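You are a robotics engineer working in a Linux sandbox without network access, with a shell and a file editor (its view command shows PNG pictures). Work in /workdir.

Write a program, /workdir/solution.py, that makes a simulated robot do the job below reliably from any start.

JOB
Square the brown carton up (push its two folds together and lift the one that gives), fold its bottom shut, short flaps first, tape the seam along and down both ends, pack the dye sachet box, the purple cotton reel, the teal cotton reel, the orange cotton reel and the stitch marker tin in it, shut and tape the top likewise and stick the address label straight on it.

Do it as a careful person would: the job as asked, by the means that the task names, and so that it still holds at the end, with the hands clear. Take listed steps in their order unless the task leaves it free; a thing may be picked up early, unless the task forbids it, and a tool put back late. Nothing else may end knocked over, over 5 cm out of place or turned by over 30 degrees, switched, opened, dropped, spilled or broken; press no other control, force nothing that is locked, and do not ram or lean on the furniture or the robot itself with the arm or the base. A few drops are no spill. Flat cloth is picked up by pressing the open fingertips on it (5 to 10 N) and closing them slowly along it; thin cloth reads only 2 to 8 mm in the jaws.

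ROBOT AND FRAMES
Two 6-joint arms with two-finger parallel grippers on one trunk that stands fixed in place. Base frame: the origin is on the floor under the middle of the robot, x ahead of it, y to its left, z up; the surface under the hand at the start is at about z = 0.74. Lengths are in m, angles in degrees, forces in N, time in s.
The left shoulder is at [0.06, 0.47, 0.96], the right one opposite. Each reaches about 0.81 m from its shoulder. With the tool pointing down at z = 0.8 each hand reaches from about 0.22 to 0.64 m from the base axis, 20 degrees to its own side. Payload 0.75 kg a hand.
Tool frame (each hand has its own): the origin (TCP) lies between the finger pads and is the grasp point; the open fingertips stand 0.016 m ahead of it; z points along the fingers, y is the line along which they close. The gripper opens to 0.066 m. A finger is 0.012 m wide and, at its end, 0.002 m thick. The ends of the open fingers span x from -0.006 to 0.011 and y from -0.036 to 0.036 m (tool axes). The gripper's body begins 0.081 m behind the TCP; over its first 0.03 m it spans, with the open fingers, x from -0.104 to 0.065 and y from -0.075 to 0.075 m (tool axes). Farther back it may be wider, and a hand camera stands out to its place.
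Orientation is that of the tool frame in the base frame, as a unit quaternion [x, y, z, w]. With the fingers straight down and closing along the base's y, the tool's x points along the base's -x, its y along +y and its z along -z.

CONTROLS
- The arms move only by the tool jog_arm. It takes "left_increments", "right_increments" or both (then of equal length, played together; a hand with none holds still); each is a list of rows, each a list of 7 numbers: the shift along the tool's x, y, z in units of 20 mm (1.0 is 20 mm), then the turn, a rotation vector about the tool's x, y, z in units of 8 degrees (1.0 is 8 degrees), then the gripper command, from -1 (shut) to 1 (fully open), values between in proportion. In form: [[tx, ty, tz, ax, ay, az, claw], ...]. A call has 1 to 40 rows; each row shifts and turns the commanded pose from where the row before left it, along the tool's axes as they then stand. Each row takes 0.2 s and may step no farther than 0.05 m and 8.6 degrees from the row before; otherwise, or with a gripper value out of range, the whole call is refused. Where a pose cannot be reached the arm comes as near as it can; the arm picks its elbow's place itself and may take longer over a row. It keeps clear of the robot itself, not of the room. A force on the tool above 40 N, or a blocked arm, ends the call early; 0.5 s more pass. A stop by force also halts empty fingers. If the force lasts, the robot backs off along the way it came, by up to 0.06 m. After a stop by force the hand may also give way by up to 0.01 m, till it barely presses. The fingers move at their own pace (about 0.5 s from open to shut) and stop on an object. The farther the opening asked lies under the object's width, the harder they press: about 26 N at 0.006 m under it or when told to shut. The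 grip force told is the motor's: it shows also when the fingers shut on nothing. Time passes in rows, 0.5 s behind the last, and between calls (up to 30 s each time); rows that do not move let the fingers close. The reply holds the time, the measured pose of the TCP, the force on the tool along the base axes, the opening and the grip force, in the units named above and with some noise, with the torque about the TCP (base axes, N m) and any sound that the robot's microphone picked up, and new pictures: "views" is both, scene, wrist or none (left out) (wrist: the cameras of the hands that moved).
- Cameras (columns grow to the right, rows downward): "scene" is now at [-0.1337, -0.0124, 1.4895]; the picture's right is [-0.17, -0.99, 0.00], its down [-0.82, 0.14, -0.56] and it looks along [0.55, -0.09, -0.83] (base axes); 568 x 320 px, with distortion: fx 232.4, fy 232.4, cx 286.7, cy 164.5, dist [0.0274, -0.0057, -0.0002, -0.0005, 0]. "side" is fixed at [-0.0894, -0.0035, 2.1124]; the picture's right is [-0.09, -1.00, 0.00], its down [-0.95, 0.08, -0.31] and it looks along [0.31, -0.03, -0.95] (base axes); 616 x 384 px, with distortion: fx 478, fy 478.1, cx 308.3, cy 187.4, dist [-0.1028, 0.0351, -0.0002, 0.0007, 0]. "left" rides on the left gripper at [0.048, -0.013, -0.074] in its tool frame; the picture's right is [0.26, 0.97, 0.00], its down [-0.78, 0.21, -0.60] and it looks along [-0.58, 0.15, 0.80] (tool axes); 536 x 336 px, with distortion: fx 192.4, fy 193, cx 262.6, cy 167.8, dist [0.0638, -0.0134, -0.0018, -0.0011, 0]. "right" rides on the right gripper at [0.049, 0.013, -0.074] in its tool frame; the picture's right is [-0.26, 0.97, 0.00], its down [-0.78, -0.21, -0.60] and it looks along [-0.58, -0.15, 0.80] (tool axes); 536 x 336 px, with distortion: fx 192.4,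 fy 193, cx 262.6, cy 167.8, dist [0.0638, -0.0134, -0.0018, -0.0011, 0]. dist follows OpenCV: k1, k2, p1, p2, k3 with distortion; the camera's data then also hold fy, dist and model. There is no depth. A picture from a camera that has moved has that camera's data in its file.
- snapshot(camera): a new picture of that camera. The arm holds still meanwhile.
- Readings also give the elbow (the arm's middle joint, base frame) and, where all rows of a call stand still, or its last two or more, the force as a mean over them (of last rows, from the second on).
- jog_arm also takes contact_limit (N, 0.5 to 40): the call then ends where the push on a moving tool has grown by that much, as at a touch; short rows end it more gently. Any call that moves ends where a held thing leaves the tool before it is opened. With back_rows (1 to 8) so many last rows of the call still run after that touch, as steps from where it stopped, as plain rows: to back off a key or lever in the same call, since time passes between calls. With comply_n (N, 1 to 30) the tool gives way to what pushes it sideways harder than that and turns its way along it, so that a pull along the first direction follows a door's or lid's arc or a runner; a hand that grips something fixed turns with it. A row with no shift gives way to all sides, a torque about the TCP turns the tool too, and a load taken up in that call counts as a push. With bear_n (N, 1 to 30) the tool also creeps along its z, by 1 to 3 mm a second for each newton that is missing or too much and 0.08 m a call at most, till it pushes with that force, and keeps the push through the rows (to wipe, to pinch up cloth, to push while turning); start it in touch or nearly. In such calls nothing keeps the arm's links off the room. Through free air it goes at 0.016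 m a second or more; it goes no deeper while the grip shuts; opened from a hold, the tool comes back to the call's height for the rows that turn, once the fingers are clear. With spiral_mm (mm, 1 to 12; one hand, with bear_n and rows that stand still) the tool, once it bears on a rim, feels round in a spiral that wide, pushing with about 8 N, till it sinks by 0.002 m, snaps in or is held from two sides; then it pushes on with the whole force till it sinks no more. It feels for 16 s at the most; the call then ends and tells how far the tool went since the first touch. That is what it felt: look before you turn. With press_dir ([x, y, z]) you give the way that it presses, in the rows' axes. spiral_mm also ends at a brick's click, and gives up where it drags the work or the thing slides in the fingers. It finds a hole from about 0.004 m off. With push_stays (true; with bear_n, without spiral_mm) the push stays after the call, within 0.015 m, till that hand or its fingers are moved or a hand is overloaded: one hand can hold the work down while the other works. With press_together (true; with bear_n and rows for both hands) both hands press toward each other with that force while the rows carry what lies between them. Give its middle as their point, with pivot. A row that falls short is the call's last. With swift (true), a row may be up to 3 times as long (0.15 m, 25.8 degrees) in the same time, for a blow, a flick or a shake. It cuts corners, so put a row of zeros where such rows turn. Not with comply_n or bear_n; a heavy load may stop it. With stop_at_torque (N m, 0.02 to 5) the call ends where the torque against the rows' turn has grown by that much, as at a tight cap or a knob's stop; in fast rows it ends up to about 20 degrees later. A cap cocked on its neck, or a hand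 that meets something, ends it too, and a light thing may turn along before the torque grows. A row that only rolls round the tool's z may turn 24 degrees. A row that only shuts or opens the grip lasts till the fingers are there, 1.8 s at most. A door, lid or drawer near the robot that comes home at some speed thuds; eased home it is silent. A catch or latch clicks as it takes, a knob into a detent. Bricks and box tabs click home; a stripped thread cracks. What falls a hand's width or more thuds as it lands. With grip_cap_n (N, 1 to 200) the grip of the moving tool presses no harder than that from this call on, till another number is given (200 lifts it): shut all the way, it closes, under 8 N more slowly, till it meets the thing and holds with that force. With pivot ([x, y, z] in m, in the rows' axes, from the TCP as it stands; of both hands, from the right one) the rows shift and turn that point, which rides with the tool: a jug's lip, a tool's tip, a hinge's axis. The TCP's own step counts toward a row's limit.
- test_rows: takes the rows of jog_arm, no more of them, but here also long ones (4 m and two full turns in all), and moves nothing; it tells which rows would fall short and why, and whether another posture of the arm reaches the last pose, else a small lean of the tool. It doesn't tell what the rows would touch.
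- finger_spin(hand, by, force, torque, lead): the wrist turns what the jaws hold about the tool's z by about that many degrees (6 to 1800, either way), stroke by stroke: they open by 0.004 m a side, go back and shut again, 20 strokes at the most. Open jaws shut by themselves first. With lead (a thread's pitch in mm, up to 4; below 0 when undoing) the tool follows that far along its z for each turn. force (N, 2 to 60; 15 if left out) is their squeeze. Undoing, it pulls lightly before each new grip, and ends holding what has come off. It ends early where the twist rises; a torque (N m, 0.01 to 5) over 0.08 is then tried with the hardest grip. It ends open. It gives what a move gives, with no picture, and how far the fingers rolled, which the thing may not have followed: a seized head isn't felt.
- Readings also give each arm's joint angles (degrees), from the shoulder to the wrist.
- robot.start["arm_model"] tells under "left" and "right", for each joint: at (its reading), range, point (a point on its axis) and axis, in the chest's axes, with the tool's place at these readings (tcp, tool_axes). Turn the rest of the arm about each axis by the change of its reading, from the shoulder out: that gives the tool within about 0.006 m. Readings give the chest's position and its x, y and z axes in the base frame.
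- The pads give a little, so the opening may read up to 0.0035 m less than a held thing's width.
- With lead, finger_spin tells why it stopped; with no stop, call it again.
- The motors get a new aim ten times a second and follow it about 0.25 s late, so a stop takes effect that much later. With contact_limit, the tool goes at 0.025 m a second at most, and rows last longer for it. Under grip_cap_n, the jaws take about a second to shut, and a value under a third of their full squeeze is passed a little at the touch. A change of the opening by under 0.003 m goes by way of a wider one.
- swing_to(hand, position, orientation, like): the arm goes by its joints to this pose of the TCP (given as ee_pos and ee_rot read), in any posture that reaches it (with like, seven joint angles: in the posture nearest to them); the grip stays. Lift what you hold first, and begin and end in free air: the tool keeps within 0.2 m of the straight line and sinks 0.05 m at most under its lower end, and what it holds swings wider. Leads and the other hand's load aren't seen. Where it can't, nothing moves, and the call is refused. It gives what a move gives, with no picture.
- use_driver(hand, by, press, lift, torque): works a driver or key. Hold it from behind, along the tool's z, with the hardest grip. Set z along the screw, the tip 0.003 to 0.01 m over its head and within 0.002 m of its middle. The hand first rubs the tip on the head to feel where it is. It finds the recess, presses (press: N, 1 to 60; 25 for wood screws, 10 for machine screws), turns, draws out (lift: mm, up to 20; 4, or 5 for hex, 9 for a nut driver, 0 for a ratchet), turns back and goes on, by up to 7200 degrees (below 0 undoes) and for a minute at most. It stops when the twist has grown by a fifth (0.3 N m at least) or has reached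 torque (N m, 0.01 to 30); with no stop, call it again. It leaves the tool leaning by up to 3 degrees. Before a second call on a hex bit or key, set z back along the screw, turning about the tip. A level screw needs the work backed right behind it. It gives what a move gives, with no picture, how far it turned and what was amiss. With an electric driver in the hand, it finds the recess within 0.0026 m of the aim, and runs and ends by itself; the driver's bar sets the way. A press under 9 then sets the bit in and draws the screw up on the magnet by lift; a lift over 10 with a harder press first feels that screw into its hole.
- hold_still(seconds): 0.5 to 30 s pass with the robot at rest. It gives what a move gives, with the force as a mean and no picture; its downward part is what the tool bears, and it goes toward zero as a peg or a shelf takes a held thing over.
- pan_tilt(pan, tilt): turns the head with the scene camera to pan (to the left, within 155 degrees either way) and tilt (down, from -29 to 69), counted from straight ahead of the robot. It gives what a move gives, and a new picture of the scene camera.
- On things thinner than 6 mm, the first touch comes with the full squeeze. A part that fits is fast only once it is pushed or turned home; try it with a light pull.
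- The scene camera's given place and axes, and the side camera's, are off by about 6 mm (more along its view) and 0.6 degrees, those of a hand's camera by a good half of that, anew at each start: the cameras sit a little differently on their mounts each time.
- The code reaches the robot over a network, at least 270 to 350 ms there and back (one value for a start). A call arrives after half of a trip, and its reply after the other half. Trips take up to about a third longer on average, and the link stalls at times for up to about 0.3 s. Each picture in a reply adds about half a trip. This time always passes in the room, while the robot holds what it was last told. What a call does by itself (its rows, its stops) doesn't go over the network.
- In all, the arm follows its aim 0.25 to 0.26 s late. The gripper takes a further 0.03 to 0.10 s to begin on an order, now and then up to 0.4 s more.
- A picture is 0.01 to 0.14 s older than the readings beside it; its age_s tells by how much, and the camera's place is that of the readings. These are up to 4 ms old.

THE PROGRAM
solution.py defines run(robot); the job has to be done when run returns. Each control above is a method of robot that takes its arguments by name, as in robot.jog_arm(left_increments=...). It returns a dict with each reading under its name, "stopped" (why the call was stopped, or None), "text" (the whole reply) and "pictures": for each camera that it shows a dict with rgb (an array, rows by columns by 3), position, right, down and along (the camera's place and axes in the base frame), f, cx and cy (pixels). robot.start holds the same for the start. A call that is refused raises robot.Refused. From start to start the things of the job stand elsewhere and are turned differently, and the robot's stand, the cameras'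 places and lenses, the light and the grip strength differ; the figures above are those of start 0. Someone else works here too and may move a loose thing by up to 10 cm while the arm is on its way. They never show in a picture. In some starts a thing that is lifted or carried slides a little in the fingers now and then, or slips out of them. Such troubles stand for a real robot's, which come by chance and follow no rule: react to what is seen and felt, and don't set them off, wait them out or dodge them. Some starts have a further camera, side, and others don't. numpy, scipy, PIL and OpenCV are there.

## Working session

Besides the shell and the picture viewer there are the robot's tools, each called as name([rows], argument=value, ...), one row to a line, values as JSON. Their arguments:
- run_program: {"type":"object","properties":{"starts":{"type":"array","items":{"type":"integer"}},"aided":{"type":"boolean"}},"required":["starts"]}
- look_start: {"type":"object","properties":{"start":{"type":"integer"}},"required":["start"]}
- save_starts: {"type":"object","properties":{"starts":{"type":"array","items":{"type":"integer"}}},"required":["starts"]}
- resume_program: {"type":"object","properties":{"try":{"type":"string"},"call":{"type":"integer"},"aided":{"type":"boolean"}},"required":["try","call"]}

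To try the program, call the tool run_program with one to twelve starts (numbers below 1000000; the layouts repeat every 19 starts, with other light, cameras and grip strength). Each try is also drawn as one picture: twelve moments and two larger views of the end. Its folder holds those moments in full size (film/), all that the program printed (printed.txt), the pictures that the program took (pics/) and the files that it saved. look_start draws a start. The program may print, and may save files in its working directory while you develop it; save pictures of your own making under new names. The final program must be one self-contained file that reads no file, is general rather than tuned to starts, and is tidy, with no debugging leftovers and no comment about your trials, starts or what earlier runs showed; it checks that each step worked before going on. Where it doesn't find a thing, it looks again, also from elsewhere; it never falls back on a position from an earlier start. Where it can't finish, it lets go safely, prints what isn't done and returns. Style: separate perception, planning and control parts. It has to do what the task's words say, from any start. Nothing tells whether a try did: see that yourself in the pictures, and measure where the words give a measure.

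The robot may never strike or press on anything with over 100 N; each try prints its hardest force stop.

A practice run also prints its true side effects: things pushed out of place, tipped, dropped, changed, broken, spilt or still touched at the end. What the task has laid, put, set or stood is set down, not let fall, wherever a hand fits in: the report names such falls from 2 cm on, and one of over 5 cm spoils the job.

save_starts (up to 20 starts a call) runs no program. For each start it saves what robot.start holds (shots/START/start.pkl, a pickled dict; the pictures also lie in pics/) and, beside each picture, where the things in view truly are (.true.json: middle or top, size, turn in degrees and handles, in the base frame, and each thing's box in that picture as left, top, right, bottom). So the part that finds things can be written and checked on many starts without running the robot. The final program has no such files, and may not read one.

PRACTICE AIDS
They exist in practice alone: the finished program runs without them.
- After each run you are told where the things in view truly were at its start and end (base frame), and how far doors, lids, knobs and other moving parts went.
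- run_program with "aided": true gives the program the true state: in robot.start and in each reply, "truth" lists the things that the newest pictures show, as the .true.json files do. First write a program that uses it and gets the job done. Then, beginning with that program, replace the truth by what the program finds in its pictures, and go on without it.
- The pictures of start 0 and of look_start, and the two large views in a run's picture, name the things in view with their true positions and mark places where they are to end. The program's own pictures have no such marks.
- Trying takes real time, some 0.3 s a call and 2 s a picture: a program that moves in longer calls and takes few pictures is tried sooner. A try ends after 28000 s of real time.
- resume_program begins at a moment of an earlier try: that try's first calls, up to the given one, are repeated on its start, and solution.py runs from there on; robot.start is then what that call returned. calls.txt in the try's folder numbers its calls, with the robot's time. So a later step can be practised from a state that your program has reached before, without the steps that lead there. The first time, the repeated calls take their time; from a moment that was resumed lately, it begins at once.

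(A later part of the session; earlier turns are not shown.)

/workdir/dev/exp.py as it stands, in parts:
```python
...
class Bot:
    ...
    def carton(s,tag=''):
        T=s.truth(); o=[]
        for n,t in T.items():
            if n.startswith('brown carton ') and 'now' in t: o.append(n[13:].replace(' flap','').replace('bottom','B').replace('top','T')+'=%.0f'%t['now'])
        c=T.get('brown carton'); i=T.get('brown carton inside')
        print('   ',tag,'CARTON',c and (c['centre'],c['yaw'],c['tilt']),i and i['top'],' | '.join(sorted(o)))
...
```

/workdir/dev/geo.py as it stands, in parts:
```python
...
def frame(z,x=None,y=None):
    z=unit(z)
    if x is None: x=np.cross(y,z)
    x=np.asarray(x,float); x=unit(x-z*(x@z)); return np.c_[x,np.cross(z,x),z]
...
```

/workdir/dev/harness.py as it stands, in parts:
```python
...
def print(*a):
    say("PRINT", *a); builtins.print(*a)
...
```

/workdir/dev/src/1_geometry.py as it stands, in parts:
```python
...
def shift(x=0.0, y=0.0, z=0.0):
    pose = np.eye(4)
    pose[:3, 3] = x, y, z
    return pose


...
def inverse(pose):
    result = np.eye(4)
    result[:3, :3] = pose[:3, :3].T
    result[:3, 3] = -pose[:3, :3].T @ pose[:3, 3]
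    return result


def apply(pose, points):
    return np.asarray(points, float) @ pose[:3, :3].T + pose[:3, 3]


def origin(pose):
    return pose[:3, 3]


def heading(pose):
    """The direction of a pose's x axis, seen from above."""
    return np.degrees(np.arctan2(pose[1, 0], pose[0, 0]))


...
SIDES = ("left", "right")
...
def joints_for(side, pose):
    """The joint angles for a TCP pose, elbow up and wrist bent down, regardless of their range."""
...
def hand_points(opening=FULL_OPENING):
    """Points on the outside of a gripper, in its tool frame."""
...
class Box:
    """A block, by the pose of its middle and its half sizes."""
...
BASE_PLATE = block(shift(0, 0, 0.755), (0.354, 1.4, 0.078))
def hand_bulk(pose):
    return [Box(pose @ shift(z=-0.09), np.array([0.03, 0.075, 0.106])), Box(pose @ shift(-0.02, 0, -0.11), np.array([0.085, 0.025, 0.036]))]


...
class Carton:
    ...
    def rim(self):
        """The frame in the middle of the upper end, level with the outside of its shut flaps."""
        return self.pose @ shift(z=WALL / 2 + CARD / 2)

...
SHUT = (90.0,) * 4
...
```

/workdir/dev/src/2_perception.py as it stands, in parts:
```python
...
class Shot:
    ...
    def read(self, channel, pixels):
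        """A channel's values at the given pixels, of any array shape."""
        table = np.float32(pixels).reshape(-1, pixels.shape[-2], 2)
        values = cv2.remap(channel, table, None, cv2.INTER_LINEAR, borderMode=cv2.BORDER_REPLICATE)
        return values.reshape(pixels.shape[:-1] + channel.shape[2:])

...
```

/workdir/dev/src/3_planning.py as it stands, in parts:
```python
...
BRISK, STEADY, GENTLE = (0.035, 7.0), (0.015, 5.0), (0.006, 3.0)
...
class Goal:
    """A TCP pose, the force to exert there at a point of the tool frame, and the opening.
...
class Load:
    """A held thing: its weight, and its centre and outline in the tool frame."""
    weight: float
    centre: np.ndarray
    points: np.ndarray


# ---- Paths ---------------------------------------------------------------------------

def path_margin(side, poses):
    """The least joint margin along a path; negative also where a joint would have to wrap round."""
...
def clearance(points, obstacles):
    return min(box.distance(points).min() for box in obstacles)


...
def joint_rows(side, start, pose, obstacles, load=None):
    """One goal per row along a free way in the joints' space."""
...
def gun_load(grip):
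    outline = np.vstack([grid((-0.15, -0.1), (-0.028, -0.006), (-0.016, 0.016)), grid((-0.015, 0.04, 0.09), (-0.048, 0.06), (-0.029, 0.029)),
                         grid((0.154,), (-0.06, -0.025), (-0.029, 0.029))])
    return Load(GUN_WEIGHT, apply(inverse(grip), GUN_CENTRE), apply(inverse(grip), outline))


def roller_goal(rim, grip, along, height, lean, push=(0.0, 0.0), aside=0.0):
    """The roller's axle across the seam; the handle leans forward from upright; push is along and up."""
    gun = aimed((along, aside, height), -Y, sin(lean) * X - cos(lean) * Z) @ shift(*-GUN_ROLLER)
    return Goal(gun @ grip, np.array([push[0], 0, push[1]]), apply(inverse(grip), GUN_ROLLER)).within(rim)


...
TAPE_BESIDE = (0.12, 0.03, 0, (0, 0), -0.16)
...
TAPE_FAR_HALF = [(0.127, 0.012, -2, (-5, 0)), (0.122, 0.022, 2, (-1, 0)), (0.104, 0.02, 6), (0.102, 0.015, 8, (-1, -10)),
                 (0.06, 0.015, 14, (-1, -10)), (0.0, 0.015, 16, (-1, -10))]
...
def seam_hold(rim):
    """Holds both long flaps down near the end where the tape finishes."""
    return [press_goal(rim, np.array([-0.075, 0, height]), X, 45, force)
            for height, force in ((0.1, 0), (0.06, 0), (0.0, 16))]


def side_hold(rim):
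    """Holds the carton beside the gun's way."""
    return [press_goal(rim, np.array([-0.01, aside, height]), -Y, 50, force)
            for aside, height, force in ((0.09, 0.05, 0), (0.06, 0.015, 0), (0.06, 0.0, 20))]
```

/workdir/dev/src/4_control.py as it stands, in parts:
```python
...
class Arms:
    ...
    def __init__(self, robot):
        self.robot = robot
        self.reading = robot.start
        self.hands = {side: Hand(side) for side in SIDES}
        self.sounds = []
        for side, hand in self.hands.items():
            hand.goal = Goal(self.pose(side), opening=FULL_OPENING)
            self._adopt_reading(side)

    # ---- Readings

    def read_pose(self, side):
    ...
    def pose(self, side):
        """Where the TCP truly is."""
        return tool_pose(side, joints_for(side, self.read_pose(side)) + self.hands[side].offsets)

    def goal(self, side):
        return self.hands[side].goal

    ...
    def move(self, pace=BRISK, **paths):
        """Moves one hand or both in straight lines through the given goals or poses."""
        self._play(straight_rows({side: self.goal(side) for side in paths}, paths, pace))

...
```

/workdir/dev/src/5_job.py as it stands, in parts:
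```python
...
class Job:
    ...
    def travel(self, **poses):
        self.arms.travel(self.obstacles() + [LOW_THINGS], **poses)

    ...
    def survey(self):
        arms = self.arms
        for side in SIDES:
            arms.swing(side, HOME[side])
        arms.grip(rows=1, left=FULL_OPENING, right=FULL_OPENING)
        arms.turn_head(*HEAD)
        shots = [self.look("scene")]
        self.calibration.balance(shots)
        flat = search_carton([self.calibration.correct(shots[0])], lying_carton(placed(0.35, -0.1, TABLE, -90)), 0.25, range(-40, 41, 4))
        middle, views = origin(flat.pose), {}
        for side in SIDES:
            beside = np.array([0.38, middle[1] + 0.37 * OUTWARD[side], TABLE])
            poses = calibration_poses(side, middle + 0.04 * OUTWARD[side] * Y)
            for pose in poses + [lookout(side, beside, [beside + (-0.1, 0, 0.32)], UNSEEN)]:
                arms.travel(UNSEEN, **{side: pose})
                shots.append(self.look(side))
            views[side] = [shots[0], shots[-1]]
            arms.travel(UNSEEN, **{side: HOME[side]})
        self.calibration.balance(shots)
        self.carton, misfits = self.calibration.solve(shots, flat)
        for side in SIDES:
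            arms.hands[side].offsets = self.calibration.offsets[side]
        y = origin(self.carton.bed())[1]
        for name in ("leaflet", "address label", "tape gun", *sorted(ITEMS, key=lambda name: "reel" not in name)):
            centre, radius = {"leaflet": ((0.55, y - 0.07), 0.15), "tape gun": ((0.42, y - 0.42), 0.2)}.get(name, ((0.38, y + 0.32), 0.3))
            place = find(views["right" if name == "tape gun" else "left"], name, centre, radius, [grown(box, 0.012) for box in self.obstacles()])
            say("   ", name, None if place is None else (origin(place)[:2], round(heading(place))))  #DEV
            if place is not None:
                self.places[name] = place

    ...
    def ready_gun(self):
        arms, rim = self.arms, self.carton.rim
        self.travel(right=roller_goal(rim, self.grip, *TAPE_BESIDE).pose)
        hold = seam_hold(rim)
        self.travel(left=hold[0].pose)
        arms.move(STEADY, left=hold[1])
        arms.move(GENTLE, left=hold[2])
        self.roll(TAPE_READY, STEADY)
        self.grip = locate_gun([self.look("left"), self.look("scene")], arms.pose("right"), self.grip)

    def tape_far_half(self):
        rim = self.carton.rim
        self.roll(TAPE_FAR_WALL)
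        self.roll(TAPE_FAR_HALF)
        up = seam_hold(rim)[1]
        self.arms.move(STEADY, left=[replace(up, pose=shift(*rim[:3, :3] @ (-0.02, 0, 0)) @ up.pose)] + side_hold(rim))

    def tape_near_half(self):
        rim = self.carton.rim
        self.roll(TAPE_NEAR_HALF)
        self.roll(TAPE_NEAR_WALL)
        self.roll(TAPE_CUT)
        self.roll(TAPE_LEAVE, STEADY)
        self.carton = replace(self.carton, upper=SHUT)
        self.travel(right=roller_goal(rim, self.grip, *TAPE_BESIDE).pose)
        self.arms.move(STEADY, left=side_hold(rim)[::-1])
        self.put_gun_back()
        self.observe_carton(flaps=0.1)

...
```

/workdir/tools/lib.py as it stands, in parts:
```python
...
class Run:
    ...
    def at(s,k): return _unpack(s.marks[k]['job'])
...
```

```bash
cd /workdir && cat dev/src/2_perception.py
```

```text
# ======================================================================================
# Perception
# ======================================================================================

TABLE_COLOUR = np.array([0.8, 0.92, 1.0])
WORKTOP = grid(np.arange(0.24, 0.5, 0.01), np.arange(-0.5, 0.3, 0.01), (TABLE,))


def ramp(value, low, high):
    """0 at low and 1 at high, linear between them."""
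    return np.clip((value - low) / (high - low), 0, 1).astype(np.float32)


class Shot:
    """One picture with its camera. Until calibrated, the camera is where the robot says."""

    def __init__(self, name, picture, joints=None):
        self.name, self.joints, self.rgb = name, joints, picture["rgb"]
        self.pose = aimed(picture["position"], picture["along"], np.array(picture["right"]))
        self.mount = self.pose if joints is None else inverse(tool_pose(name, joints)) @ self.pose
        self.focal = np.array([picture["f"], picture.get("fy", picture["f"])])
        self.centre = np.array([picture["cx"], picture["cy"]])
        self.distortion = picture.get("dist", (0.0,) * 5)
        self.gains = np.ones(3)

    @property
    def eye(self):
        return origin(self.pose)

    def locate(self, offsets, mount_error):
        """Moves the camera to where the arm's joint offsets and the error of its mount put it."""
        carrier = np.eye(4) if self.joints is None else tool_pose(self.name, self.joints + offsets)
        self.pose = carrier @ self.mount @ shift(*mount_error[:3]) @ spin(mount_error[3:])

    def project(self, points):
        local = (points - self.eye) @ self.pose[:3, :3]
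        x, y = np.moveaxis(local[..., :2] / np.maximum(local[..., 2:], 1e-3), -1, 0)
        k1, k2, p1, p2, k3 = self.distortion
        r2 = np.minimum(x * x + y * y, 3.5)
        radial = 1 + r2 * (k1 + r2 * (k2 + r2 * k3))
        bent = [x * radial + 2 * p1 * x * y + p2 * (r2 + 2 * x * x), y * radial + p1 * (r2 + 2 * y * y) + 2 * p2 * x * y]
        return np.stack(bent, axis=-1) * self.focal + self.centre

    def shows(self, points):
        pixels = self.project(points)
        inside = np.all((pixels >= 1) & (pixels <= np.array(self.rgb.shape[1::-1]) - 2), axis=-1)
        return inside & ((points - self.eye) @ self.pose[:3, 2] > 0.02)

    def read(self, channel, pixels):
        """A channel's values at the given pixels, of any array shape."""
        table = np.float32(pixels).reshape(-1, pixels.shape[-2], 2)
        values = cv2.remap(channel, table, None, cv2.INTER_LINEAR, borderMode=cv2.BORDER_REPLICATE)
        return values.reshape(pixels.shape[:-1] + channel.shape[2:])

    def at(self, channel, points):
        """A channel's values at points in space; 0 where they are out of the picture."""
        return self.read(channel, self.project(points)) * self.shows(points)

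    def table_colour(self):
        """The colour that the bare table has in this picture."""
        colours = self.read(np.float32(self.rgb), self.project(WORKTOP[self.shows(WORKTOP)]))
        total = colours.sum(axis=1)
        pale = (total > 0.7 * np.percentile(total, 80)) & (colours[:, 0] - colours[:, 2] < 0.07 * total)
        return np.median(colours[pale], axis=0)

    @cached_property
    def colour(self):
        """The picture, smoothed and balanced so that the table has its true colour."""
        return cv2.GaussianBlur(np.float32(self.rgb * self.gains), (0, 0), 0.7)

    @cached_property
    def light(self):
        return self.colour.mean(axis=2)

    @cached_property
    def warmth(self):
        """About 0.2 on card, 0 on white and grey, and -0.07 on the table."""
        return (self.colour[..., 0] - self.colour[..., 2]) / (3 * self.light + 0.15)

    @cached_property
    def card(self):
        """1 on card and other warm colours, -1 on light or cold ones, 0 on the dark arms, which may hide card."""
        light = ramp(self.warmth, 0.08, 0.02) * ramp(self.light, 0.45, 0.6)
        cold = ramp(self.warmth, -0.02, -0.05) * ramp(self.light, 0.2, 0.3)
        return ramp(self.warmth, 0.06, 0.12) * ramp(self.light, 0.1, 0.2) - np.maximum(light, cold)

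    @cached_property
    def hues(self):
        """For each colour that the things have, how much a pixel is of it, from 0 to 1."""
        red, green, blue = np.moveaxis(self.colour / (3 * self.light[..., None] + 0.15), -1, 0)
        lit = ramp(self.light, 0.35, 0.5)
        hues = {"purple": ramp(np.minimum(red, blue) - green, 0.02, 0.08),
                "teal": ramp(np.minimum(green, blue) - red, 0.09, 0.17) * ramp(self.light, 0.2, 0.3),
                "orange": ramp(red - blue, 0.18, 0.3) * ramp(green - blue, 0.05, 0.1),
                "red": ramp(red - green, 0.12, 0.22) * ramp(np.abs(green - blue), 0.09, 0.05),
                "bright": ramp(self.light, 0.5, 0.9)}
        plain = 1 - np.maximum.reduce([hues[name] for name in ("purple", "teal", "orange", "red")])
        paleness = ramp(self.warmth, -0.062, -0.035)
        hues["white"] = paleness * ramp(self.warmth, 0.1, 0.06) * plain * ramp(self.light, 0.45, 0.65)
        hues["table"] = (1 - paleness) * plain * lit
        return hues


# ---- Finding a shape in views from above ---------------------------------------------

class Chart:
    """A square grid of cells on a level plane, onto which pictures and shapes are drawn."""

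    def __init__(self, centre, half, cell):
        self.centre, self.cell, self.middle = np.array(centre, float), cell, int(round(half / cell))
        steps = np.arange(-self.middle, self.middle + 1) * cell
        self.points = self.centre + np.stack([*np.meshgrid(steps, steps), np.zeros((len(steps),) * 2)], axis=-1)

    def shadow(self, boxes, eye):
        """The cells that blocks cover as seen from eye."""
        mask = np.zeros(self.points.shape[:2], np.uint8)
        for box in boxes:
            rays = box.corners() - eye
            spots = eye + rays * ((self.centre[2] - eye[2]) / np.minimum(rays[:, 2], -0.02))[:, None]
            cells = ((spots - self.centre)[:, :2] / self.cell + self.middle) * 16
            cv2.fillConvexPoly(mask, cv2.convexHull(np.int32(np.round(cells))), 1, shift=4)
        return np.float32(mask)


def correlate(values, template):
    return cv2.filter2D(values, -1, template, borderType=cv2.BORDER_CONSTANT)


@dataclass(frozen=True)
class Patch:
    """A level part of a pattern, and how much each hue seen there speaks for the thing.

    It is the band from inner to outer round a rectangle, which may be as small as a point.
    """
    height: float
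    hues: dict
    outer: float
    inner: float = -1.0
    half: tuple = (0.0, 0.0)
    centre: tuple = (0.0, 0.0)

    def stencil(self, chart, yaw):
        beyond = np.abs(apply(turn(Z, -yaw), chart.points)[..., :2] - self.centre) - self.half
        distance = length(np.maximum(beyond, 0)) + np.minimum(beyond.max(axis=-1), 0)
        cover = ramp(np.minimum(self.outer - distance, distance - self.inner), -chart.cell / 2, chart.cell / 2)
        return cover / cover.sum()

    def size(self):
        return length(self.centre) + length(self.half) + self.outer


def solid_pattern(height, hues, radius=0.0, half=(0.0, 0.0)):
    """A thing of the given hues that stands by itself on the table."""
    inside = {**{hue: 0.3 for hue in hues}, "table": -0.3}
    around = {**{hue: -0.2 for hue in hues}, "table": 0.2}
    return [patch for level in (TABLE, TABLE + height)
            for patch in (Patch(level, inside, radius, half=half), Patch(level, around, radius + 0.012, radius, half))]


def reel_pattern(hue):
    top, radius = TABLE + REEL[2], REEL[0] / 2
    return [Patch(top, {hue: 0.5, "white": -0.2, "table": -0.5}, radius, 0.016), Patch(top, {hue: -0.3, "white": 0.2}, 0.015),
            Patch(TABLE + REEL[2] / 2, {hue: 0.3, "table": -0.3}, radius),
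            Patch(TABLE + REEL[2] / 2, {hue: -0.3, "table": 0.2}, radius + 0.025, radius + 0.01)]


def dye_box_pattern():
    long, short, height = ITEMS["dye sachet box"]
    half = (long / 2, short / 2)
    return solid_pattern(height, ("white", "purple"), half=half) + [Patch(TABLE + height, {"purple": 0.5}, 0, half=half)]


LABEL_HALF = (LABEL_LENGTH / 2, LABEL_WIDTH / 2)
PATTERNS = {
    "purple cotton reel": reel_pattern("purple"),
    "teal cotton reel": reel_pattern("teal"),
    "orange cotton reel": reel_pattern("orange"),
    "dye sachet box": dye_box_pattern(),
    "stitch marker tin": solid_pattern(TIN[2], ("white",), radius=TIN[0] / 2),
    "address label": [Patch(LABEL_HEIGHT, {"white": 0.4, "table": -0.4}, 0, half=LABEL_HALF),
                      Patch(LABEL_HEIGHT, {"bright": 0.6}, 0, -0.007, LABEL_HALF),
                      Patch(LABEL_HEIGHT, {"bright": -0.6, "white": -0.1}, 0.01, 0, LABEL_HALF)],
    "tape gun": [Patch(TABLE + 0.055, {"red": 0.4, "orange": -0.3, "table": -0.3}, 0.038, centre=GUN_HUB[:2]),
                 Patch(TABLE + 0.055, {"orange": 0.3, "red": -0.3, "table": -0.3}, ROLL_RADIUS, 0.039, centre=GUN_HUB[:2]),
                 Patch(TABLE + 0.03, {"red": 0.4, "table": -0.4}, 0, half=(0.06, 0.0115), centre=GUN_HANDLE[:2]),
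                 Patch(TABLE + 0.03, {"red": -0.3}, 0.02, 0, (0.06, 0.0115), GUN_HANDLE[:2])],
    "leaflet": [Patch(TABLE, {"white": 0.6, "table": -0.6}, 0, half=(0.01, 0.21), centre=(0.01, 0)),
                Patch(TABLE, {"white": -0.6, "table": 0.4}, 0, half=(0.01, 0.21), centre=(-0.01, 0)),
                Patch(TABLE, {"white": -0.2}, 0, half=(0.01, 0.02), centre=(0.01, 0.235)),
                Patch(TABLE, {"white": -0.2}, 0, half=(0.01, 0.02), centre=(0.01, -0.235))],
}
TURNS = {"dye sachet box": range(-90, 90, 10), "address label": range(-42, 43, 6), "tape gun": range(-60, 61, 5),
         "leaflet": range(-30, 31, 3)}


def match(shots, pattern, centre, radius, yaws, cell, avoid=()):
    """The pose on the table where a pattern fits the pictures best, and its best score in any one of them."""
    size = max(patch.size() for patch in pattern)
    chart, stencil = Chart((*centre[:2], TABLE), radius + size, cell), Chart((0, 0, 0), size + cell, cell)
    allowed = length(chart.points - chart.centre) <= radius
    for box in avoid:
        allowed &= box.distance(chart.points + 0.01 * Z) > 0
    steepness = [ramp((shot.eye[2] - TABLE) / length(chart.points - shot.eye), 0.5, 0.65) for shot in shots]
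    views = []
    for patch in pattern:
        level = chart.points + (patch.height - TABLE) * Z
        views.append([shot.at(sum(weight * shot.hues[hue] for hue, weight in patch.hues.items()), level) * steep
                      for shot, steep in zip(shots, steepness)])
    best = (-np.inf, None, None)
    for yaw in yaws:
        score = sum(correlate(np.float32(sum(seen)), patch.stencil(stencil, yaw)) for patch, seen in zip(pattern, views))
        index = np.unravel_index(np.argmax(np.where(allowed, score, -np.inf)), allowed.shape)
        best = max(best, (score[index], index, yaw), key=lambda entry: entry[0])
    _, index, yaw = best
    singly = sum(np.array([correlate(np.float32(view), patch.stencil(stencil, yaw))[index] for view in seen])
                 for patch, seen in zip(pattern, views))
    return placed(*chart.points[index], yaw), singly.max()


def find(shots, name, centre, radius, avoid=()):
    """Where the named thing stands within radius of centre and outside the avoided blocks, or None."""
    yaws = TURNS.get(name, (0,))
    pose, _ = match(shots, PATTERNS[name], centre, radius, yaws, 0.004, avoid)
    yaws = heading(pose) + np.linspace(-0.75, 0.75, 7) * (yaws[1] - yaws[0]) if name in TURNS else yaws
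    pose, score = match(shots, PATTERNS[name], origin(pose), 0.008, yaws, 0.001 if name != "leaflet" else 0.003)
    return pose if score > 0.35 else None


def search_carton(shots, carton, radius, turns):
    """The carton shifted by up to radius and turned by one of the turns to where most card shows."""
    centre = origin(carton.pose)
    chart, stencil = Chart(centre, 0.3 + radius, 0.005), Chart(centre, 0.3, 0.005)
    views = [shot.at(shot.card, chart.points) for shot in shots]
    within = length(chart.points - centre) <= radius
    best = (-np.inf, carton)
    for angle in turns:
        turned = replace(carton, pose=placed(*centre, angle) @ shift(*-centre) @ carton.pose)
        panels, score = turned.panels(), 0
        for shot, view in zip(shots, views):
            inside = stencil.shadow(panels, shot.eye)
            border = cv2.dilate(inside, np.ones((9, 9))) - inside
            score = score + correlate(view, (inside - border) / max(inside.sum(), 1))
        cell = np.unravel_index(np.argmax(np.where(within, score, -np.inf)), within.shape)
        if score[cell] > best[0]:
            best = (score[cell], replace(turned, pose=shift(*chart.points[cell] - centre) @ turned.pose))
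    return best[1]


# ---- Fitting a model of blocks to the outline of the card ----------------------------

def edge_points(boxes, spacing=0.008):
    """Points along the long edges of blocks: the block's index, the point in its frame, the edge's axis."""
    index, local, axis = [], [], []
    for number, box in enumerate(boxes):
        for along in np.flatnonzero(box.half > spacing):
            shares = [(-1, 1)] * 3
            shares[along] = np.linspace(-0.9, 0.9, int(2 * box.half[along] / spacing))
            points = grid(*shares) * box.half
            index += [number] * len(points)
            axis += [along] * len(points)
            local.append(points)
    return np.array(index), np.vstack(local), np.array(axis)


def place_points(boxes, index, local):
    poses = np.array([box.pose for box in boxes])[index]
    return np.einsum("nij,nj->ni", poses[:, :3, :3], local) + poses[:, :3, 3]


@dataclass
class Outline:
    """Points of a model's outline in a picture, and where along its normals the card was seen to end."""
    index: np.ndarray
    local: np.ndarray
    normal: np.ndarray
    seen: np.ndarray

    def misfit(self, shot, boxes):
        """In pixels."""
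        return np.sum((shot.project(place_points(boxes, self.index, self.local)) - self.seen) * self.normal, axis=1)


def trace_outline(shot, boxes, reach):
    """Looks for the end of the card within reach pixels of the model's outline."""
    index, local, axis = edge_points(boxes)
    points = place_points(boxes, index, local)
    poses = np.array([box.pose for box in boxes])[index]
    outward = np.cross(points - shot.eye, poses[np.arange(len(axis)), :3, axis])
    outward *= (np.sign(np.sum(outward * (points - poses[:, :3, 3]), axis=1)) / (length(outward) + 1e-9))[:, None]
    pixel = length(points - shot.eye)[:, None] / shot.focal[0]
    keep = shot.shows(points)
    for probe, box in itertools.product((points + 0.0002 * outward, points + 4 * pixel * outward), boxes):
        keep &= ~box.hit(shot.eye, probe)
    if not keep.any():
        return Outline(index[keep], local[keep], np.zeros((0, 2)), np.zeros((0, 2)))
    start = shot.project(points[keep])
    tangent = shot.project(points[keep] + 1e-3 * poses[np.arange(len(axis)), :3, axis][keep]) - start
    normal = tangent[:, ::-1] * (-1, 1) / (length(tangent)[:, None] + 1e-9)
    normal *= np.sign(np.sum((shot.project((points + 1e-3 * outward)[keep]) - start) * normal, axis=1))[:, None]
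    steps = np.arange(-reach - 3, reach + 4)
    lines = start[:, None] + steps[:, None] * normal[:, None]
    warmth, card = shot.read(shot.warmth, lines), shot.read(shot.card, lines)
    slope = warmth[:, 2:-4] - warmth[:, 4:-2]
    merit = slope * (card[:, :-6] > 0.5) * (card[:, 6:] < -0.5) * (1 - 0.5 * np.abs(steps[3:-3]) / reach)
    row, best = np.arange(len(start)), np.clip(merit.argmax(axis=1), 1, 2 * reach - 1)
    before, peak, after = (slope[row, best + step] for step in (-1, 0, 1))
    fine = np.clip(0.5 * (before - after) / np.minimum(before - 2 * peak + after, -1e-6), -0.5, 0.5)
    found = merit[row, best] > 0.02
    seen = start + (best - reach + fine)[:, None] * normal
    return Outline(index[keep][found], local[keep][found], normal[found], seen[found])


def fit_outline(shots, build, spread, reaches, noise=3.0):
    """The parameters that bring a model's outline onto the card's in all pictures.

    build(parameters) returns the model's blocks and may move the cameras. The parameters
    start at 0 and are expected to be within spread. Returns them, and for each picture
    the misfits of its outline points.
    """
    x = np.zeros(len(spread))
    for reach in reaches:
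        boxes = build(x * spread)
        outlines = [trace_outline(shot, boxes, reach) for shot in shots]

        def misfits(values):
            model = build(values * spread)
            return [outline.misfit(shot, model) for shot, outline in zip(shots, outlines)]

        first = np.concatenate(misfits(x))
        slopes = np.column_stack([np.concatenate(misfits(x + 0.01 * axis)) - first for axis in np.eye(len(x))]) / 0.01
        step = np.zeros(len(x))
        for scale in np.geomspace(reach, max(0.7, reach / 6), 6):
            weighted = slopes.T / (noise**2 * (1 + ((first + slopes @ step) / scale)**2))
            step = -np.linalg.solve(weighted @ slopes + np.eye(len(x)), weighted @ first + x)
        x += step
    return x * spread, misfits(x)


def confirmed(shots, carton, misfits):
    """Whether the pictures show card all over the carton's model, and its end at the model's outline."""
    chart = Chart(origin(carton.pose), 0.3, 0.003)
    inside = [cv2.erode(chart.shadow(carton.panels(), shot.eye), np.ones((3, 3))) > 0 for shot in shots]
    card = np.concatenate([shot.at(shot.card, chart.points)[cells] for shot, cells in zip(shots, inside)])
    close = np.abs(np.concatenate(misfits)) < 2
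    say("      confirm", np.sum(card < -0.5) / np.sum(card > 0.5), close.sum(), close.mean())  #DEV
    return np.sum(card < -0.5) < 0.06 * np.sum(card > 0.5) and close.sum() > max(60, 0.75 * len(close))


def nudged(carton, x, y, yaw):
    """The carton shifted on the table and turned about its middle."""
    centre = origin(carton.pose)
    return replace(carton, pose=placed(*centre + (x, y, 0), yaw) @ shift(*-centre) @ carton.pose)


def locate_carton(shots, expected, flaps):
    """The carton as the pictures show it, or None; its upper flaps may be off by about flaps degrees."""
    spread = np.array([0.015, 0.015, 5, 6] + [flaps] * 4)

    def varied(start, values):
        moved = nudged(start, *values[:3])
        return replace(moved, skew=start.skew + values[3], upper=tuple(start.upper + values[4:])).resting()

    for radius, turns in ((0.02, range(-8, 9, 4)), (0.16, range(-40, 41, 5))):
        start = search_carton(shots, expected, radius, turns)
        values, misfits = fit_outline(shots, lambda values: varied(start, values).panels(), spread, (16, 10, 6, 3))
        carton = varied(start, values)
        if confirmed(shots, carton, misfits):
            return carton
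    return None


def locate_gun(shots, tcp, grip):
    """How the hand at tcp holds the gun, as the TCP's pose in the gun's frame; None if it does not show."""
    def varied(values):
        return shift(*origin(grip) + values[:3]) @ spin(values[3:]) @ shift(*-origin(grip)) @ grip

    spread = np.array([0.004, 0.002, 0.004, 0.7, 5, 0.7])
    values, misfits = fit_outline(shots, lambda values: gun_blocks(tcp @ inverse(varied(values))), spread, (20, 12, 6, 3))
    close = np.abs(np.concatenate(misfits)) < 2
    say("      gun fit", values, [len(m) for m in misfits], close.mean())  #DEV
    return varied(values) if close.sum() > max(15, 0.6 * len(close)) else None


# ---- Calibration ---------------------------------------------------------------------

@dataclass
class Calibration:
    """How the arms' joints and the cameras differ from what the robot tells, and the cameras' colour gains."""
    offsets: dict = field(default_factory=lambda: {name: np.zeros(6) for name in SIDES + ("scene",)})
    mounts: dict = field(default_factory=lambda: {name: np.zeros(6) for name in SIDES + ("scene",)})
    gains: dict = field(default_factory=dict)

    def balance(self, shots):
        """Sets the gains of the shots' cameras from the colour of the table."""
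        for name in {shot.name for shot in shots}:
            self.gains[name] = TABLE_COLOUR / np.median([shot.table_colour() for shot in shots if shot.name == name], axis=0)

    def correct(self, shot):
        shot.locate(self.offsets[shot.name], self.mounts[shot.name])
        shot.gains = self.gains.get(shot.name, shot.gains)
        return shot

    def solve(self, shots, flat):
        """Fits offsets and mounts to the flat carton's outline; returns that carton and the misfits."""
        joint, mount = [0.8] * 3 + [2.5] * 3, [0.003] * 3 + [0.35] * 3
        spread = np.array([0.02, 0.02, 3] + 2 * (joint + mount) + [0.006] * 3 + [0.6] * 3)

        def build(values):
            self.offsets["left"], self.mounts["left"], self.offsets["right"], self.mounts["right"], \
                self.mounts["scene"] = values[3:].reshape(5, 6)
            for shot in shots:
                self.correct(shot)
            return nudged(flat, *values[:3]).panels()

        values, misfits = fit_outline(shots, build, spread, (40, 24, 12, 6, 3))
        return nudged(flat, *values[:3]), misfits
```

```bash
cd /workdir && cat dev/harness.py tools/mk.py tools/lib.py tools/v.py; ls; ls tries 2>/dev/null | tail -5; ls dev
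```

```text
# ---- development harness (not part of the final program) ----
import pickle, base64, traceback, sys, time as _time, builtins
np.set_printoptions(precision=4, suppress=True, linewidth=220)
_LOG = open("log.txt", "w")
def say(*a):
    _LOG.write(" ".join(str(x) for x in a) + "\n"); _LOG.flush()
def _pack(o):
    if isinstance(o, (_Rec,)): return None
    if isinstance(o, dict): return {k: _pack(v) for k, v in o.items() if k != "pictures"}
    if isinstance(o, (list, tuple, set)): return type(o)(_pack(v) for v in o)
    if type(o).__name__ in globals() and hasattr(o, "__dict__"): return {"__c": type(o).__name__, "d": _pack(vars(o))}
    return o
def _unpack(o):
    if isinstance(o, dict) and "__c" in o:
        x = object.__new__(globals()[o["__c"]]); x.__dict__.update(_unpack(o["d"])); return x
    if isinstance(o, dict): return {k: _unpack(v) for k, v in o.items()}
    if isinstance(o, (list, tuple, set)): return type(o)(_unpack(v) for v in o)
    return o
def _carton(T):
    o = [n[13:].replace(" flap", "").replace("bottom", "B").replace("top", "T").replace(" wall", "W").replace("front", "f").replace("back", "b").replace("left", "l").replace("right", "r").replace(" ", "") + "=%.0f" % t["now"] for n, t in T.items() if n.startswith("brown carton ") and "now" in t and abs(t["now"]) > 1.5]
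    c, i = T.get("brown carton"), T.get("brown carton inside")
    return (f"in {i['top']} yaw {i['yaw']} " if i else "") + (f"tilt {c['tilt']} " if c else "") + " ".join(sorted(o))
class _Rec:
    def __init__(s, robot, n):
        s.robot, s.start, s.Refused, s.n, s.log, s.job, s.last = robot, robot.start, robot.Refused, n, [], None, robot.start
    def __getattr__(s, name):
        def call(**kw):
            if WATCH and name == "jog_arm": kw.setdefault("views", WATCH)
            s.n += 1
            try: r = getattr(s.robot, name)(**kw)
            except s.Refused as e: say(s.n, "REFUSED", name, e); raise
            s.last = r
            f = sys._getframe(1); where = []
            while f and len(where) < 2:
                if not f.f_code.co_qualname.startswith(("Arms", "run", "_", "<")) and "<" not in f.f_code.co_name: where.append(f"{f.f_code.co_name}:{f.f_lineno}")
                f = f.f_back
            pics = {c: dict(p, rgb=cv2.imencode(".png", p["rgb"])[1].tobytes()) for c, p in (r.get("pictures") or {}).items()}
            job = s.job
            s.log.append(dict(n=s.n, name=name, where=where, r={k: v for k, v in r.items() if k != "pictures"}, pics=pics,
                              cal=job and _pack(job.calibration), goal=job and {h: _pack(job.arms.goal(h)) for h in SIDES}))
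            if ("survey" in str(where) or where[0].startswith("travel") or name == "snapshot" and not WATCH) and not r.get("stopped") and "out of reach" not in r["text"]: return r
            line = f"{s.n} t{r.get('time_s',0):.0f} {where[0] if where else ''} {name[:4]}"
            if name == "snapshot": line += " " + kw["camera"]
            for h in SIDES:
                if job and (h + "_increments" in kw or kw.get("hand") == h):
                    job.arms.reading = r; p, g = job.arms.pose(h), job.arms.goal(h).pose
                    line += f" | {h[0]} {np.round(origin(p), 3)} e{np.round((origin(p) - origin(g)) * 1000).astype(int)} r{apart(p, g)[1]:.1f}"
                    if job.arms.goal(h).push.any(): line += f" F{np.round(r[h + '_wrist_force']).astype(int)} T{length(r[h + '_wrist_torque']):.2f}"
                    if job.arms.goal(h).opening < 0.065: line += f" o{r[h + '_opening']:.4f}"
            say(line)
            for l in r["text"].split("\n"):
                if not l.startswith(("time_s", "left_", "right_", "chest", "head", "left joints", "right joints", "stops so")) and l.strip() and l not in ("stopped: None", "taken"): say("    TEXT", l[:200])
            T = {t["name"]: t for t in r.get("truth", [])}
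            if pics and T and "survey" not in str(where) and _carton(T) not in ("", getattr(s, "_said", None)): s._said = _carton(T); say("      TRUE", s._said)
            return r
        call.__name__ = name
        return call
def print(*a):
    say("PRINT", *a); builtins.print(*a)
def run(robot):
    state = _unpack(pickle.loads(base64.b64decode(STATE))) if STATE else None
    rec = _Rec(robot, state["n"] if state else 0); marks = {}
    if state:
        job = state["job"]; job.arms.robot = rec; job.arms.reading = robot.start
        for k, v in vars(Job(rec)).items(): job.__dict__.setdefault(k, v)
    else: job = Job(rec)
    rec.job = job
    try:
        for k, (name, step) in enumerate(job.steps() + [("end", lambda: None)]):
            if state and k < state["k"]: continue
            marks[k] = dict(k=k, n=rec.n, name=name, job=_pack(job))
            if k >= STOP: break
            say(f"== {k} {name} (call {rec.n})"); step()
        if "extra" in globals(): extra(job)
    except Exception:
        say("EXC", traceback.format_exc()[-1200:])
    finally:
        pickle.dump(dict(log=rec.log, marks=marks, job=_pack(job)), open("log.pkl", "wb"))
def gun_state(job):
    if not job.arms.robot.start.get("truth"): return say("   >>", job.arms.sounds)
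    job.look("right"); g = {t["name"]: t for t in job.arms.robot.last.get("truth", [])}.get("red tape gun")
    if not g: return say("   >>", job.arms.sounds)
    d = np.array(g["handles"][0]) - g["centre"]; G0 = job.arms.pose("right") @ inverse(job.grip)
    def res(x):
        G = spin(x) @ G0
        return np.r_[(G[:3, :3] @ [-0.0934, -0.017, 0] - d) * 1000, np.degrees(np.arccos(np.clip(G[2, 2], -1, 1))) - g["tilt"], wrap(heading(G) - g["yaw"]) * np.hypot(G[0, 0], G[1, 0]) * 0.5]
    G = spin(least_squares(res, np.zeros(3) + 0.1).x) @ G0; G[:3, 3] = np.array(g["centre"])
    i = {t["name"]: t for t in job.arms.robot.last.get("truth", [])}.get("brown carton inside")
    L = inverse(job.carton.rim) @ G; B = inverse(job.carton.rim) @ G0
    say("   >> roller", np.round(apply(L, GUN_ROLLER) * 1000).astype(int), "believed", np.round(apply(B, GUN_ROLLER) * 1000).astype(int), "lean %.0f" % np.degrees(np.arctan2(L[0, 0], -L[2, 0])), job.arms.sounds)
# mk.py [final] [stop=N] [watch=scene|both] [from=RUN:STEP] [extra=file] -> solution.py
import sys,glob,pickle,base64,py_compile
o=dict(a.split('=') if '=' in a else (a,1) for a in sys.argv[1:])
src=''.join(open(f).read() for f in sorted(glob.glob('/workdir/dev/src/[1-5]_*.py')))
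if 'final' in o: src=''.join(l for l in src.splitlines(True) if '#DEV' not in l)
else:
    st=None
    if 'from' in o:
        r,k=o['from'].split(':'); run=glob.glob(f'/workdir/runs/{r}*')[0]; m=pickle.load(open(run+'/log.pkl','rb'))['marks'][int(k)]
        st=base64.b64encode(pickle.dumps(m)).decode(); print('resume',run.split('/')[-1],'call',m['n'],'step',m['name'])
    src+=open('/workdir/dev/harness.py').read()+f"\nSTOP={o.get('stop',99)}\nWATCH={o.get('watch')!r}\nSTATE={st!r}\n"
    if 'extra' in o: src+=open(o['extra']).read()
open('/workdir/solution.py','w').write(src); py_compile.compile('/workdir/solution.py',doraise=True)
# shared by the offline tools: the program's parts, and access to recorded runs
import sys,glob,os,pickle,json,time
for _f in sorted(glob.glob('/workdir/dev/src/[1-5]_*.py')): exec(compile(open(_f).read(),_f,'exec'))
say=print
np.set_printoptions(precision=4,suppress=True,linewidth=200)
def truth_of(s):
    T={}
    for f in glob.glob(f'/workdir/shots/{s}/pics/*.true.json'):
        for t in json.load(open(f))['things']: T[t['name']]=t
    return T
def readpose(r,h):
    p=shift(*r[h+'_ee_pos']); p[:3,:3]=Rotation.from_quat(r[h+'_ee_rot']).as_matrix(); return p
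def show(ims,cols=3,scale=1,name='a'):
    h=max(i.shape[0] for i in ims); w=max(i.shape[1] for i in ims)
    ims=[np.pad(i if i.ndim==3 else np.dstack([i]*3),((0,h-i.shape[0]),(0,w-i.shape[1]),(0,0))) for i in ims]
    cols=min(cols,len(ims))
    while len(ims)%cols: ims.append(ims[0]*0)
    m=np.vstack([np.hstack(ims[i:i+cols]) for i in range(0,len(ims),cols)]).astype(np.uint8)
    cv2.imwrite(f'/workdir/view/{name}.png',cv2.resize(m,None,fx=scale,fy=scale,interpolation=cv2.INTER_AREA if scale<1 else cv2.INTER_CUBIC)[...,::-1])
def draw(shot,boxes,k=1,im=None,col=(0,255,0)):
    if im is None: im=cv2.resize(shot.rgb,None,fx=k,fy=k,interpolation=cv2.INTER_CUBIC)
    i,l,a=edge_points(boxes,0.004); P=place_points(boxes,i,l); P=P[shot.shows(P)]
    for u in (shot.project(P)+0.5)*k: im[int(u[1]),int(u[0])]=col
    return im
def _unpack(o):
    if isinstance(o, dict) and "__c" in o:
        x = object.__new__(globals()[o["__c"]]); x.__dict__.update(_unpack(o["d"])); return x
    if isinstance(o, dict): return {k: _unpack(v) for k, v in o.items()}
    if isinstance(o, (list, tuple, set)): return type(o)(_unpack(v) for v in o)
    return o
class Run:
    def __init__(s,name='-'):
        s.dir=sorted(glob.glob('/workdir/runs/*'))[-1] if name=='-' else name if '/' in name else sorted(glob.glob(f'/workdir/runs/{name}*'))[0]
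        d=pickle.load(open(s.dir+'/log.pkl','rb')); s.log={e['n']:e for e in d['log']}; s.marks=d['marks']; s.job=_unpack(d['job']); s.name=s.dir.split('/')[-1]
        last=next((e['r'] for e in s.log.values() if 'left_ee_pos' in e['r']),{})
        for e in s.log.values(): last=e['r']=dict({k:v for k,v in last.items() if k!='truth'},**e['r'])
    def at(s,k): return _unpack(s.marks[k]['job'])
    def shot(s,n,c=None,cal=True):
        e=s.log[n]; c=c or next(iter(e['pics'])); p=dict(e['pics'][c]); p['rgb']=cv2.imdecode(np.frombuffer(p['rgb'],np.uint8),1)
        x=Shot(c,p,joints_for(c,readpose(e['r'],c)) if c in SIDES else None); x.n=n
        return s.job.calibration.correct(x) if cal and c!='side' else x
    def shots(s,a=0,b=9999,cams=None,cal=True): return [s.shot(n,c,cal) for n,e in s.log.items() if a<=n<=b for c in e['pics'] if (c in cams if cams else c!='side')]
    def truth(s,a=0,b=9999): return {t['name']:t for n,e in s.log.items() if a<=n<=b for t in e['r'].get('truth',[])}
def true_gun(T,G0):
    g=T.get("red tape gun")
    if not g: return None
    d=np.array(g["handles"][0])-g["centre"]
    def res(x):
        G=spin(x)@G0
        return np.r_[(G[:3,:3]@[-0.0934,-0.017,0]-d)*1000,np.degrees(np.arccos(np.clip(G[2,2],-1,1)))-g["tilt"],wrap(heading(G)-g["yaw"])*np.hypot(G[0,0],G[1,0])*0.5]
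    G=spin(least_squares(res,np.zeros(3)+0.1).x)@G0; G[:3,3]=g["centre"]; return G
def hand_at(R,n,h): return tool_pose(h,joints_for(h,readpose(R.log[n]['r'],h))+R.job.calibration.offsets[h])
# v.py run first last [cams|none] [n] : log lines and a montage
exec(open('/workdir/tools/lib.py').read())
a=sys.argv[1:]; R=Run(a[0]); lo=int(a[1]) if len(a)>1 else 0; hi=int(a[2]) if len(a)>2 else 9999
on=lo==0
for l in open(R.dir+'/log.txt'):
    w=l.split(' ')[0]
    if w.isdigit(): on=lo<=int(w)<=hi
    if (on and not(" snap " in l and len(a)>3) and not (os.environ.get("Q") and l[0].isdigit())) or l.startswith('EXC'): print(l.rstrip()[:200])
cams=a[3].split(',') if len(a)>3 else ['none']
S=R.shots(lo,hi,cams); N=int(a[4]) if len(a)>4 else 12
if len(S)>N: S=[S[i] for i in np.linspace(0,len(S)-1,N).round().astype(int)]
ims=[]
for s in S:
    im=s.rgb
    if s.name in('scene','side'):
        P=np.array([0.36,-0.1,0.85]); u=s.project(P); k=200/(s.focal[0]/length(s.eye-P)*0.36)
        im=cv2.warpAffine(im,np.array([[k,0,200-u[0]*k],[0,k,130-u[1]*k]]),(400,260),flags=cv2.INTER_CUBIC)
    else: im=cv2.resize(im,(400,251),interpolation=cv2.INTER_AREA)
    im=im.copy(); cv2.putText(im,f'{s.n} {s.name}',(3,14),0,0.5,(255,255,0),1); ims.append(im)
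if ims: show(ims,4 if len(ims)>6 else 3)
__pycache__
dev
pics
runs
shots
solution.py
start0
tools
view
base0.py
common.py
e1.py
e10.py
e11.py
e12.py
e13.py
e14.py
e15.py
e16.py
e17.py
e18.py
e19.py
e2.py
e20.py
e21.py
e22.py
e23.py
e24.py
e3.py
e4.py
e5.py
e6.py
e7.py
e8.py
e9.py
exp.py
geo.py
harness.py
layouts.pkl
src
tape.py
x1.py
x2.py
x3.py
```

```bash
cd /workdir && python3 - <<'EOF'
import re
p='dev/src/3_planning.py'; s=open(p).read()
s=s.replace('''    """A held thing: its weight, and its centre and outline in the tool frame."""
    weight: float
    centre: np.ndarray
    points: np.ndarray
''','''    """A held thing: its weight, and its centre and outline in the tool frame."""
    weight: float
    centre: np.ndarray
    points: np.ndarray

    def bulk(self, pose):
        """Small blocks on the outline, with the tool at a pose."""
        return [Box(pose @ shift(*point), np.full(3, 0.012)) for point in self.points]
''')
open(p,'w').write(s)
p='dev/src/4_control.py'; s=open(p).read()
s=s.replace('''        for side in SIDES:
            if side in poses:
                self.hands[side].trim = np.zeros(6)
            else:
                obstacles = obstacles + hand_bulk(self.goal(side).pose)
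''','''        for side, hand in self.hands.items():
            if side in poses:
                hand.trim = np.zeros(6)
            else:
                obstacles = obstacles + hand_bulk(hand.goal.pose) + (hand.load.bulk(hand.goal.pose) if hand.load else [])
''')
open(p,'w').write(s)
p='dev/src/5_job.py'; s=open(p).read()
s=s.replace('''        up = seam_hold(rim)[1]
        self.arms.move(STEADY, left=[replace(up, pose=shift(*rim[:3, :3] @ (-0.02, 0, 0)) @ up.pose)] + side_hold(rim))
''','''        up = seam_hold(rim)[1]
        self.arms.move(STEADY, left=replace(up, pose=shift(*rim[:3, :3] @ (-0.02, 0, 0)) @ up.pose))
        self.carton = replace(self.carton, upper=SHUT)
        self.travel(left=side_hold(rim)[0].pose)
        self.arms.move(STEADY, left=side_hold(rim))
''').replace('''        self.carton = replace(self.carton, upper=SHUT)
        self.travel(right=roller_goal(rim, self.grip, *TAPE_BESIDE).pose)
        self.arms.move(STEADY, left=side_hold(rim)[::-1])''','''        self.travel(right=roller_goal(rim, self.grip, *TAPE_BESIDE).pose)
        self.arms.move(STEADY, left=side_hold(rim)[::-1])''')
open(p,'w').write(s)
EOF
cat > /tmp/t1.py <<'EOF'
exec(open('/workdir/tools/lib.py').read())
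R=Run('058'); J=R.at(16); rim=J.carton.rim
print(origin(rim),heading(rim))
up=seam_hold(rim)[1]; a=shift(*rim[:3,:3]@(-0.02,0,0))@up.pose; b=side_hold(rim)[0].pose
print(joints_for('left',a),joints_for('left',b),[joints_for('left',g.pose) for g in side_hold(rim)])
g=roller_goal(rim,J.grip,*TAPE_FAR_HALF[-1]).pose
obs=[replace(J.carton,upper=SHUT).bulk(),BASE_PLATE]+hand_bulk(g)+gun_load(J.grip).bulk(g)
rows=joint_rows('left',Goal(a,opening=0.066),b,obs)
for r in rows: print(np.round(apply(inverse(rim),origin(r.pose)),3),joints_for('left',r.pose).round(),round(clearance(apply(r.pose,hand_points()),obs),3))
EOF
python3 /tmp/t1.py; ls runs | tail -4
```

```text
[ 0.3319 -0.0694  0.844 ] -36.0256222089906
[ 79.7008  18.0499 105.4699 -57.8348  35.2287  86.4327] [  38.2894   42.2749   68.045    52.2684   75.4284 -104.4927] [array([  38.2894,   42.2749,   68.045 ,   52.2684,   75.4284, -104.4927]), array([  41.5344,   45.6688,   68.8052,   53.9718,   70.5353, -106.0829]), array([  41.5344,   47.0935,   69.1923,   54.5068,   69.4764, -107.6474])]
[-0.11   0.031  0.091] [ 78.  15. 106. -54.  41.  80.] -0.006
[-0.117  0.062  0.104] [ 77.  12. 107. -50.  47.  73.] 0.009
[-0.13   0.092  0.117] [ 75.   9. 108. -46.  53.  66.] 0.03
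[-0.147  0.12   0.129] [ 74.   5. 109. -42.  59.  58.] 0.049
[-0.169  0.145  0.139] [ 72.   2. 110. -37.  65.  51.] 0.064
[-0.194  0.167  0.149] [ 70.  -2. 111. -33.  71.  44.] 0.075
[-0.212  0.178  0.154] [ 69.  -3. 111. -29.  76.  36.] 0.084
[-0.217  0.177  0.15 ] [ 67.  -3. 109. -24.  77.  28.] 0.083
[-0.221  0.175  0.147] [ 65.  -2. 108. -20.  79.  21.] 0.075
[-0.224  0.171  0.145] [ 64.  -1. 106. -15.  81.  13.] 0.069
[-0.226  0.167  0.144] [ 62.   0. 105. -11.  82.   6.] 0.063
[-0.228  0.162  0.143] [ 61.   1. 103.  -7.  84.  -2.] 0.06
[-0.229  0.156  0.144] [ 59.   2. 102.  -3.  85.  -9.] 0.058
[-0.23   0.151  0.146] [ 57.   3. 100.   1.  87. -16.] 0.057
[-0.229  0.145  0.149] [ 56.   4.  99.   5.  88. -23.] 0.058
[-0.228  0.139  0.152] [ 54.   5.  98.   9.  90. -30.] 0.059
[-0.227  0.134  0.157] [ 53.   6.  96.  13.  91. -37.] 0.058
[-0.225  0.129  0.162] [ 52.   7.  95.  17.  93. -43.] 0.059
[-0.222  0.124  0.168] [ 50.   7.  94.  21.  94. -50.] 0.053
[-0.213  0.118  0.17 ] [ 49.   9.  92.  25.  94. -57.] 0.048
[-0.19   0.11   0.163] [ 47.  13.  89.  28.  93. -63.] 0.045
[-0.16   0.103  0.15 ] [ 46.  18.  86.  32.  90. -70.] 0.044
[-0.129  0.097  0.136] [ 44.  23.  82.  36.  87. -77.] 0.04
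[-0.098  0.095  0.12 ] [ 43.  27.  79.  40.  84. -84.] 0.044
[-0.068  0.094  0.103] [ 41.  32.  75.  44.  81. -91.] 0.038
[-0.038  0.097  0.084] [ 40.  37.  72.  48.  78. -98.] 0.037
[-0.01   0.102  0.065] [  38.   42.   68.   52.   75. -104.] 0.046
055_start15
056_start15
057_start15
058_start15
```

```bash
cd /workdir && python3 tools/mk.py from=058:16 watch=scene
```

```text
resume 058_start15 call 263 step far
```

resume_program(try="058_start15", call=263, aided=true)

```text
start 15: the program ran to its end; ended at 738 s after 27 calls; force stops 0; side effects: none; picture: runs/059_start15/film.png
truly, at the start (base frame, m): brown carton middle [0.442, -0.045, 0.742], turned -90.0 degrees; dye sachet box middle [0.449, 0.183, 0.755], turned 10.0 degrees; brown carton inside top [0.397, -0.045, 0.818], turned -90.0 degrees; purple cotton reel middle [0.362, 0.306, 0.761], turned -159.0 degrees; teal cotton reel middle [0.337, 0.23, 0.761], turned -80.0 degrees; orange cotton reel middle [0.479, 0.308, 0.761], turned -128.0 degrees; stitch marker tin middle [0.38, 0.399, 0.753], turned 77.0 degrees; address label middle [0.562, 0.23, 0.815], turned -90.0 degrees; brown carton left bottom flap middle [0.357, -0.01, 0.748], turned to 0.0 degrees (shut 90.0, open 0.0); brown carton front bottom flap middle [0.353, -0.045, 0.742], turned to 0.0 degrees (shut 90.0, open 0.0); brown carton left wall middle [0.442, -0.01, 0.748], turned to 2.0 degrees (shut 90.0, open 0.0); brown carton back bottom flap middle [0.353, -0.195, 0.751], turned to 0.0 degrees (shut 90.0, open 0.0); brown carton left top flap middle [0.527, -0.01, 0.748], turned to 0.0 degrees (shut 90.0, open 0.0); brown carton back wall middle [0.442, -0.195, 0.751], turned to 178.0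 degrees (shut 90.0, open 0.0); brown carton front top flap middle [0.531, -0.045, 0.742], turned to 0.0 degrees (shut 90.0, open 0.0); brown carton back top flap middle [0.531, -0.195, 0.751], turned to 0.0 degrees (shut 90.0, open 0.0)
truly, at the end (base frame, m): brown carton middle [0.38, -0.004, 0.792], turned -36.0 degrees; dye sachet box middle [0.289, -0.071, 0.762], turned 45.0 degrees; brown carton inside top [0.335, -0.066, 0.748], turned -36.0 degrees; purple cotton reel middle [0.329, -0.118, 0.767], turned 135.0 degrees; teal cotton reel middle [0.364, -0.074, 0.767], turned 5.0 degrees; orange cotton reel middle [0.343, -0.011, 0.767], turned -61.0 degrees; stitch marker tin middle [0.35, -0.039, 0.801], turned 146.0 degrees; address label middle [0.562, 0.23, 0.815], turned -90.0 degrees; brown carton back top flap middle [0.317, -0.101, 0.843], turned to 90.5 degrees (shut 90.0, open 0.0); brown carton left top flap middle [0.278, -0.023, 0.83], turned to 103.2 degrees (shut 90.0, open 0.0); brown carton front top flap middle [0.357, -0.035, 0.843], turned to 90.6 degrees (shut 90.0, open 0.0); brown carton back wall middle [0.295, -0.132, 0.792], turned to 92.6 degrees (shut 90.0, open 0.0); brown carton left wall middle [0.247, -0.002, 0.792], turned to 87.4 degrees (shut 90.0, open 0.0); brown carton right top flap middle [0.397, -0.113, 0.83], turned to 103.2 degrees (shut 90.0, open 0.0); brown carton right wall middle [0.428, -0.134, 0.792], turned to 87.4 degrees (shut 90.0, open 0.0); brown carton left bottom flap middle [0.279, -0.023, 0.745], turned to 89.8 degrees (shut 90.0, open 0.0)
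truly, parts that move: brown carton left bottom flap turns from 90 (shut) to 0 (open) degrees: 0 at the start, 0 to 90 on the way, 89.8 at the end; brown carton front bottom flap turns from 90 (shut) to 0 (open) degrees: 0 at the start, 0 to 90.3 on the way, 90.1 at the end; brown carton left wall turns from 90 (shut) to 0 (open) degrees: 2 at the start, 2 to 87.5 on the way, 87.4 at the end; brown carton back bottom flap turns from 90 (shut) to 0 (open) degrees: 0 at the start, 0 to 90.2 on the way, 90.2 at the end; brown carton left top flap turns from 90 (shut) to 0 (open) degrees: 0 at the start, -0.3 to 172 on the way, 103.2 at the end; brown carton back wall turns from 90 (shut) to 0 (open) degrees: 178 at the start, 92.5 to 178 on the way, 92.6 at the end; brown carton front top flap turns from 90 (shut) to 0 (open) degrees: 0 at the start, -37.1 to 90.7 on the way, 90.6 at the end; brown carton back top flap turns from 90 (shut) to 0 (open) degrees: 0 at the start, -37.7 to 90.7 on the way, 90.5 at the end
```

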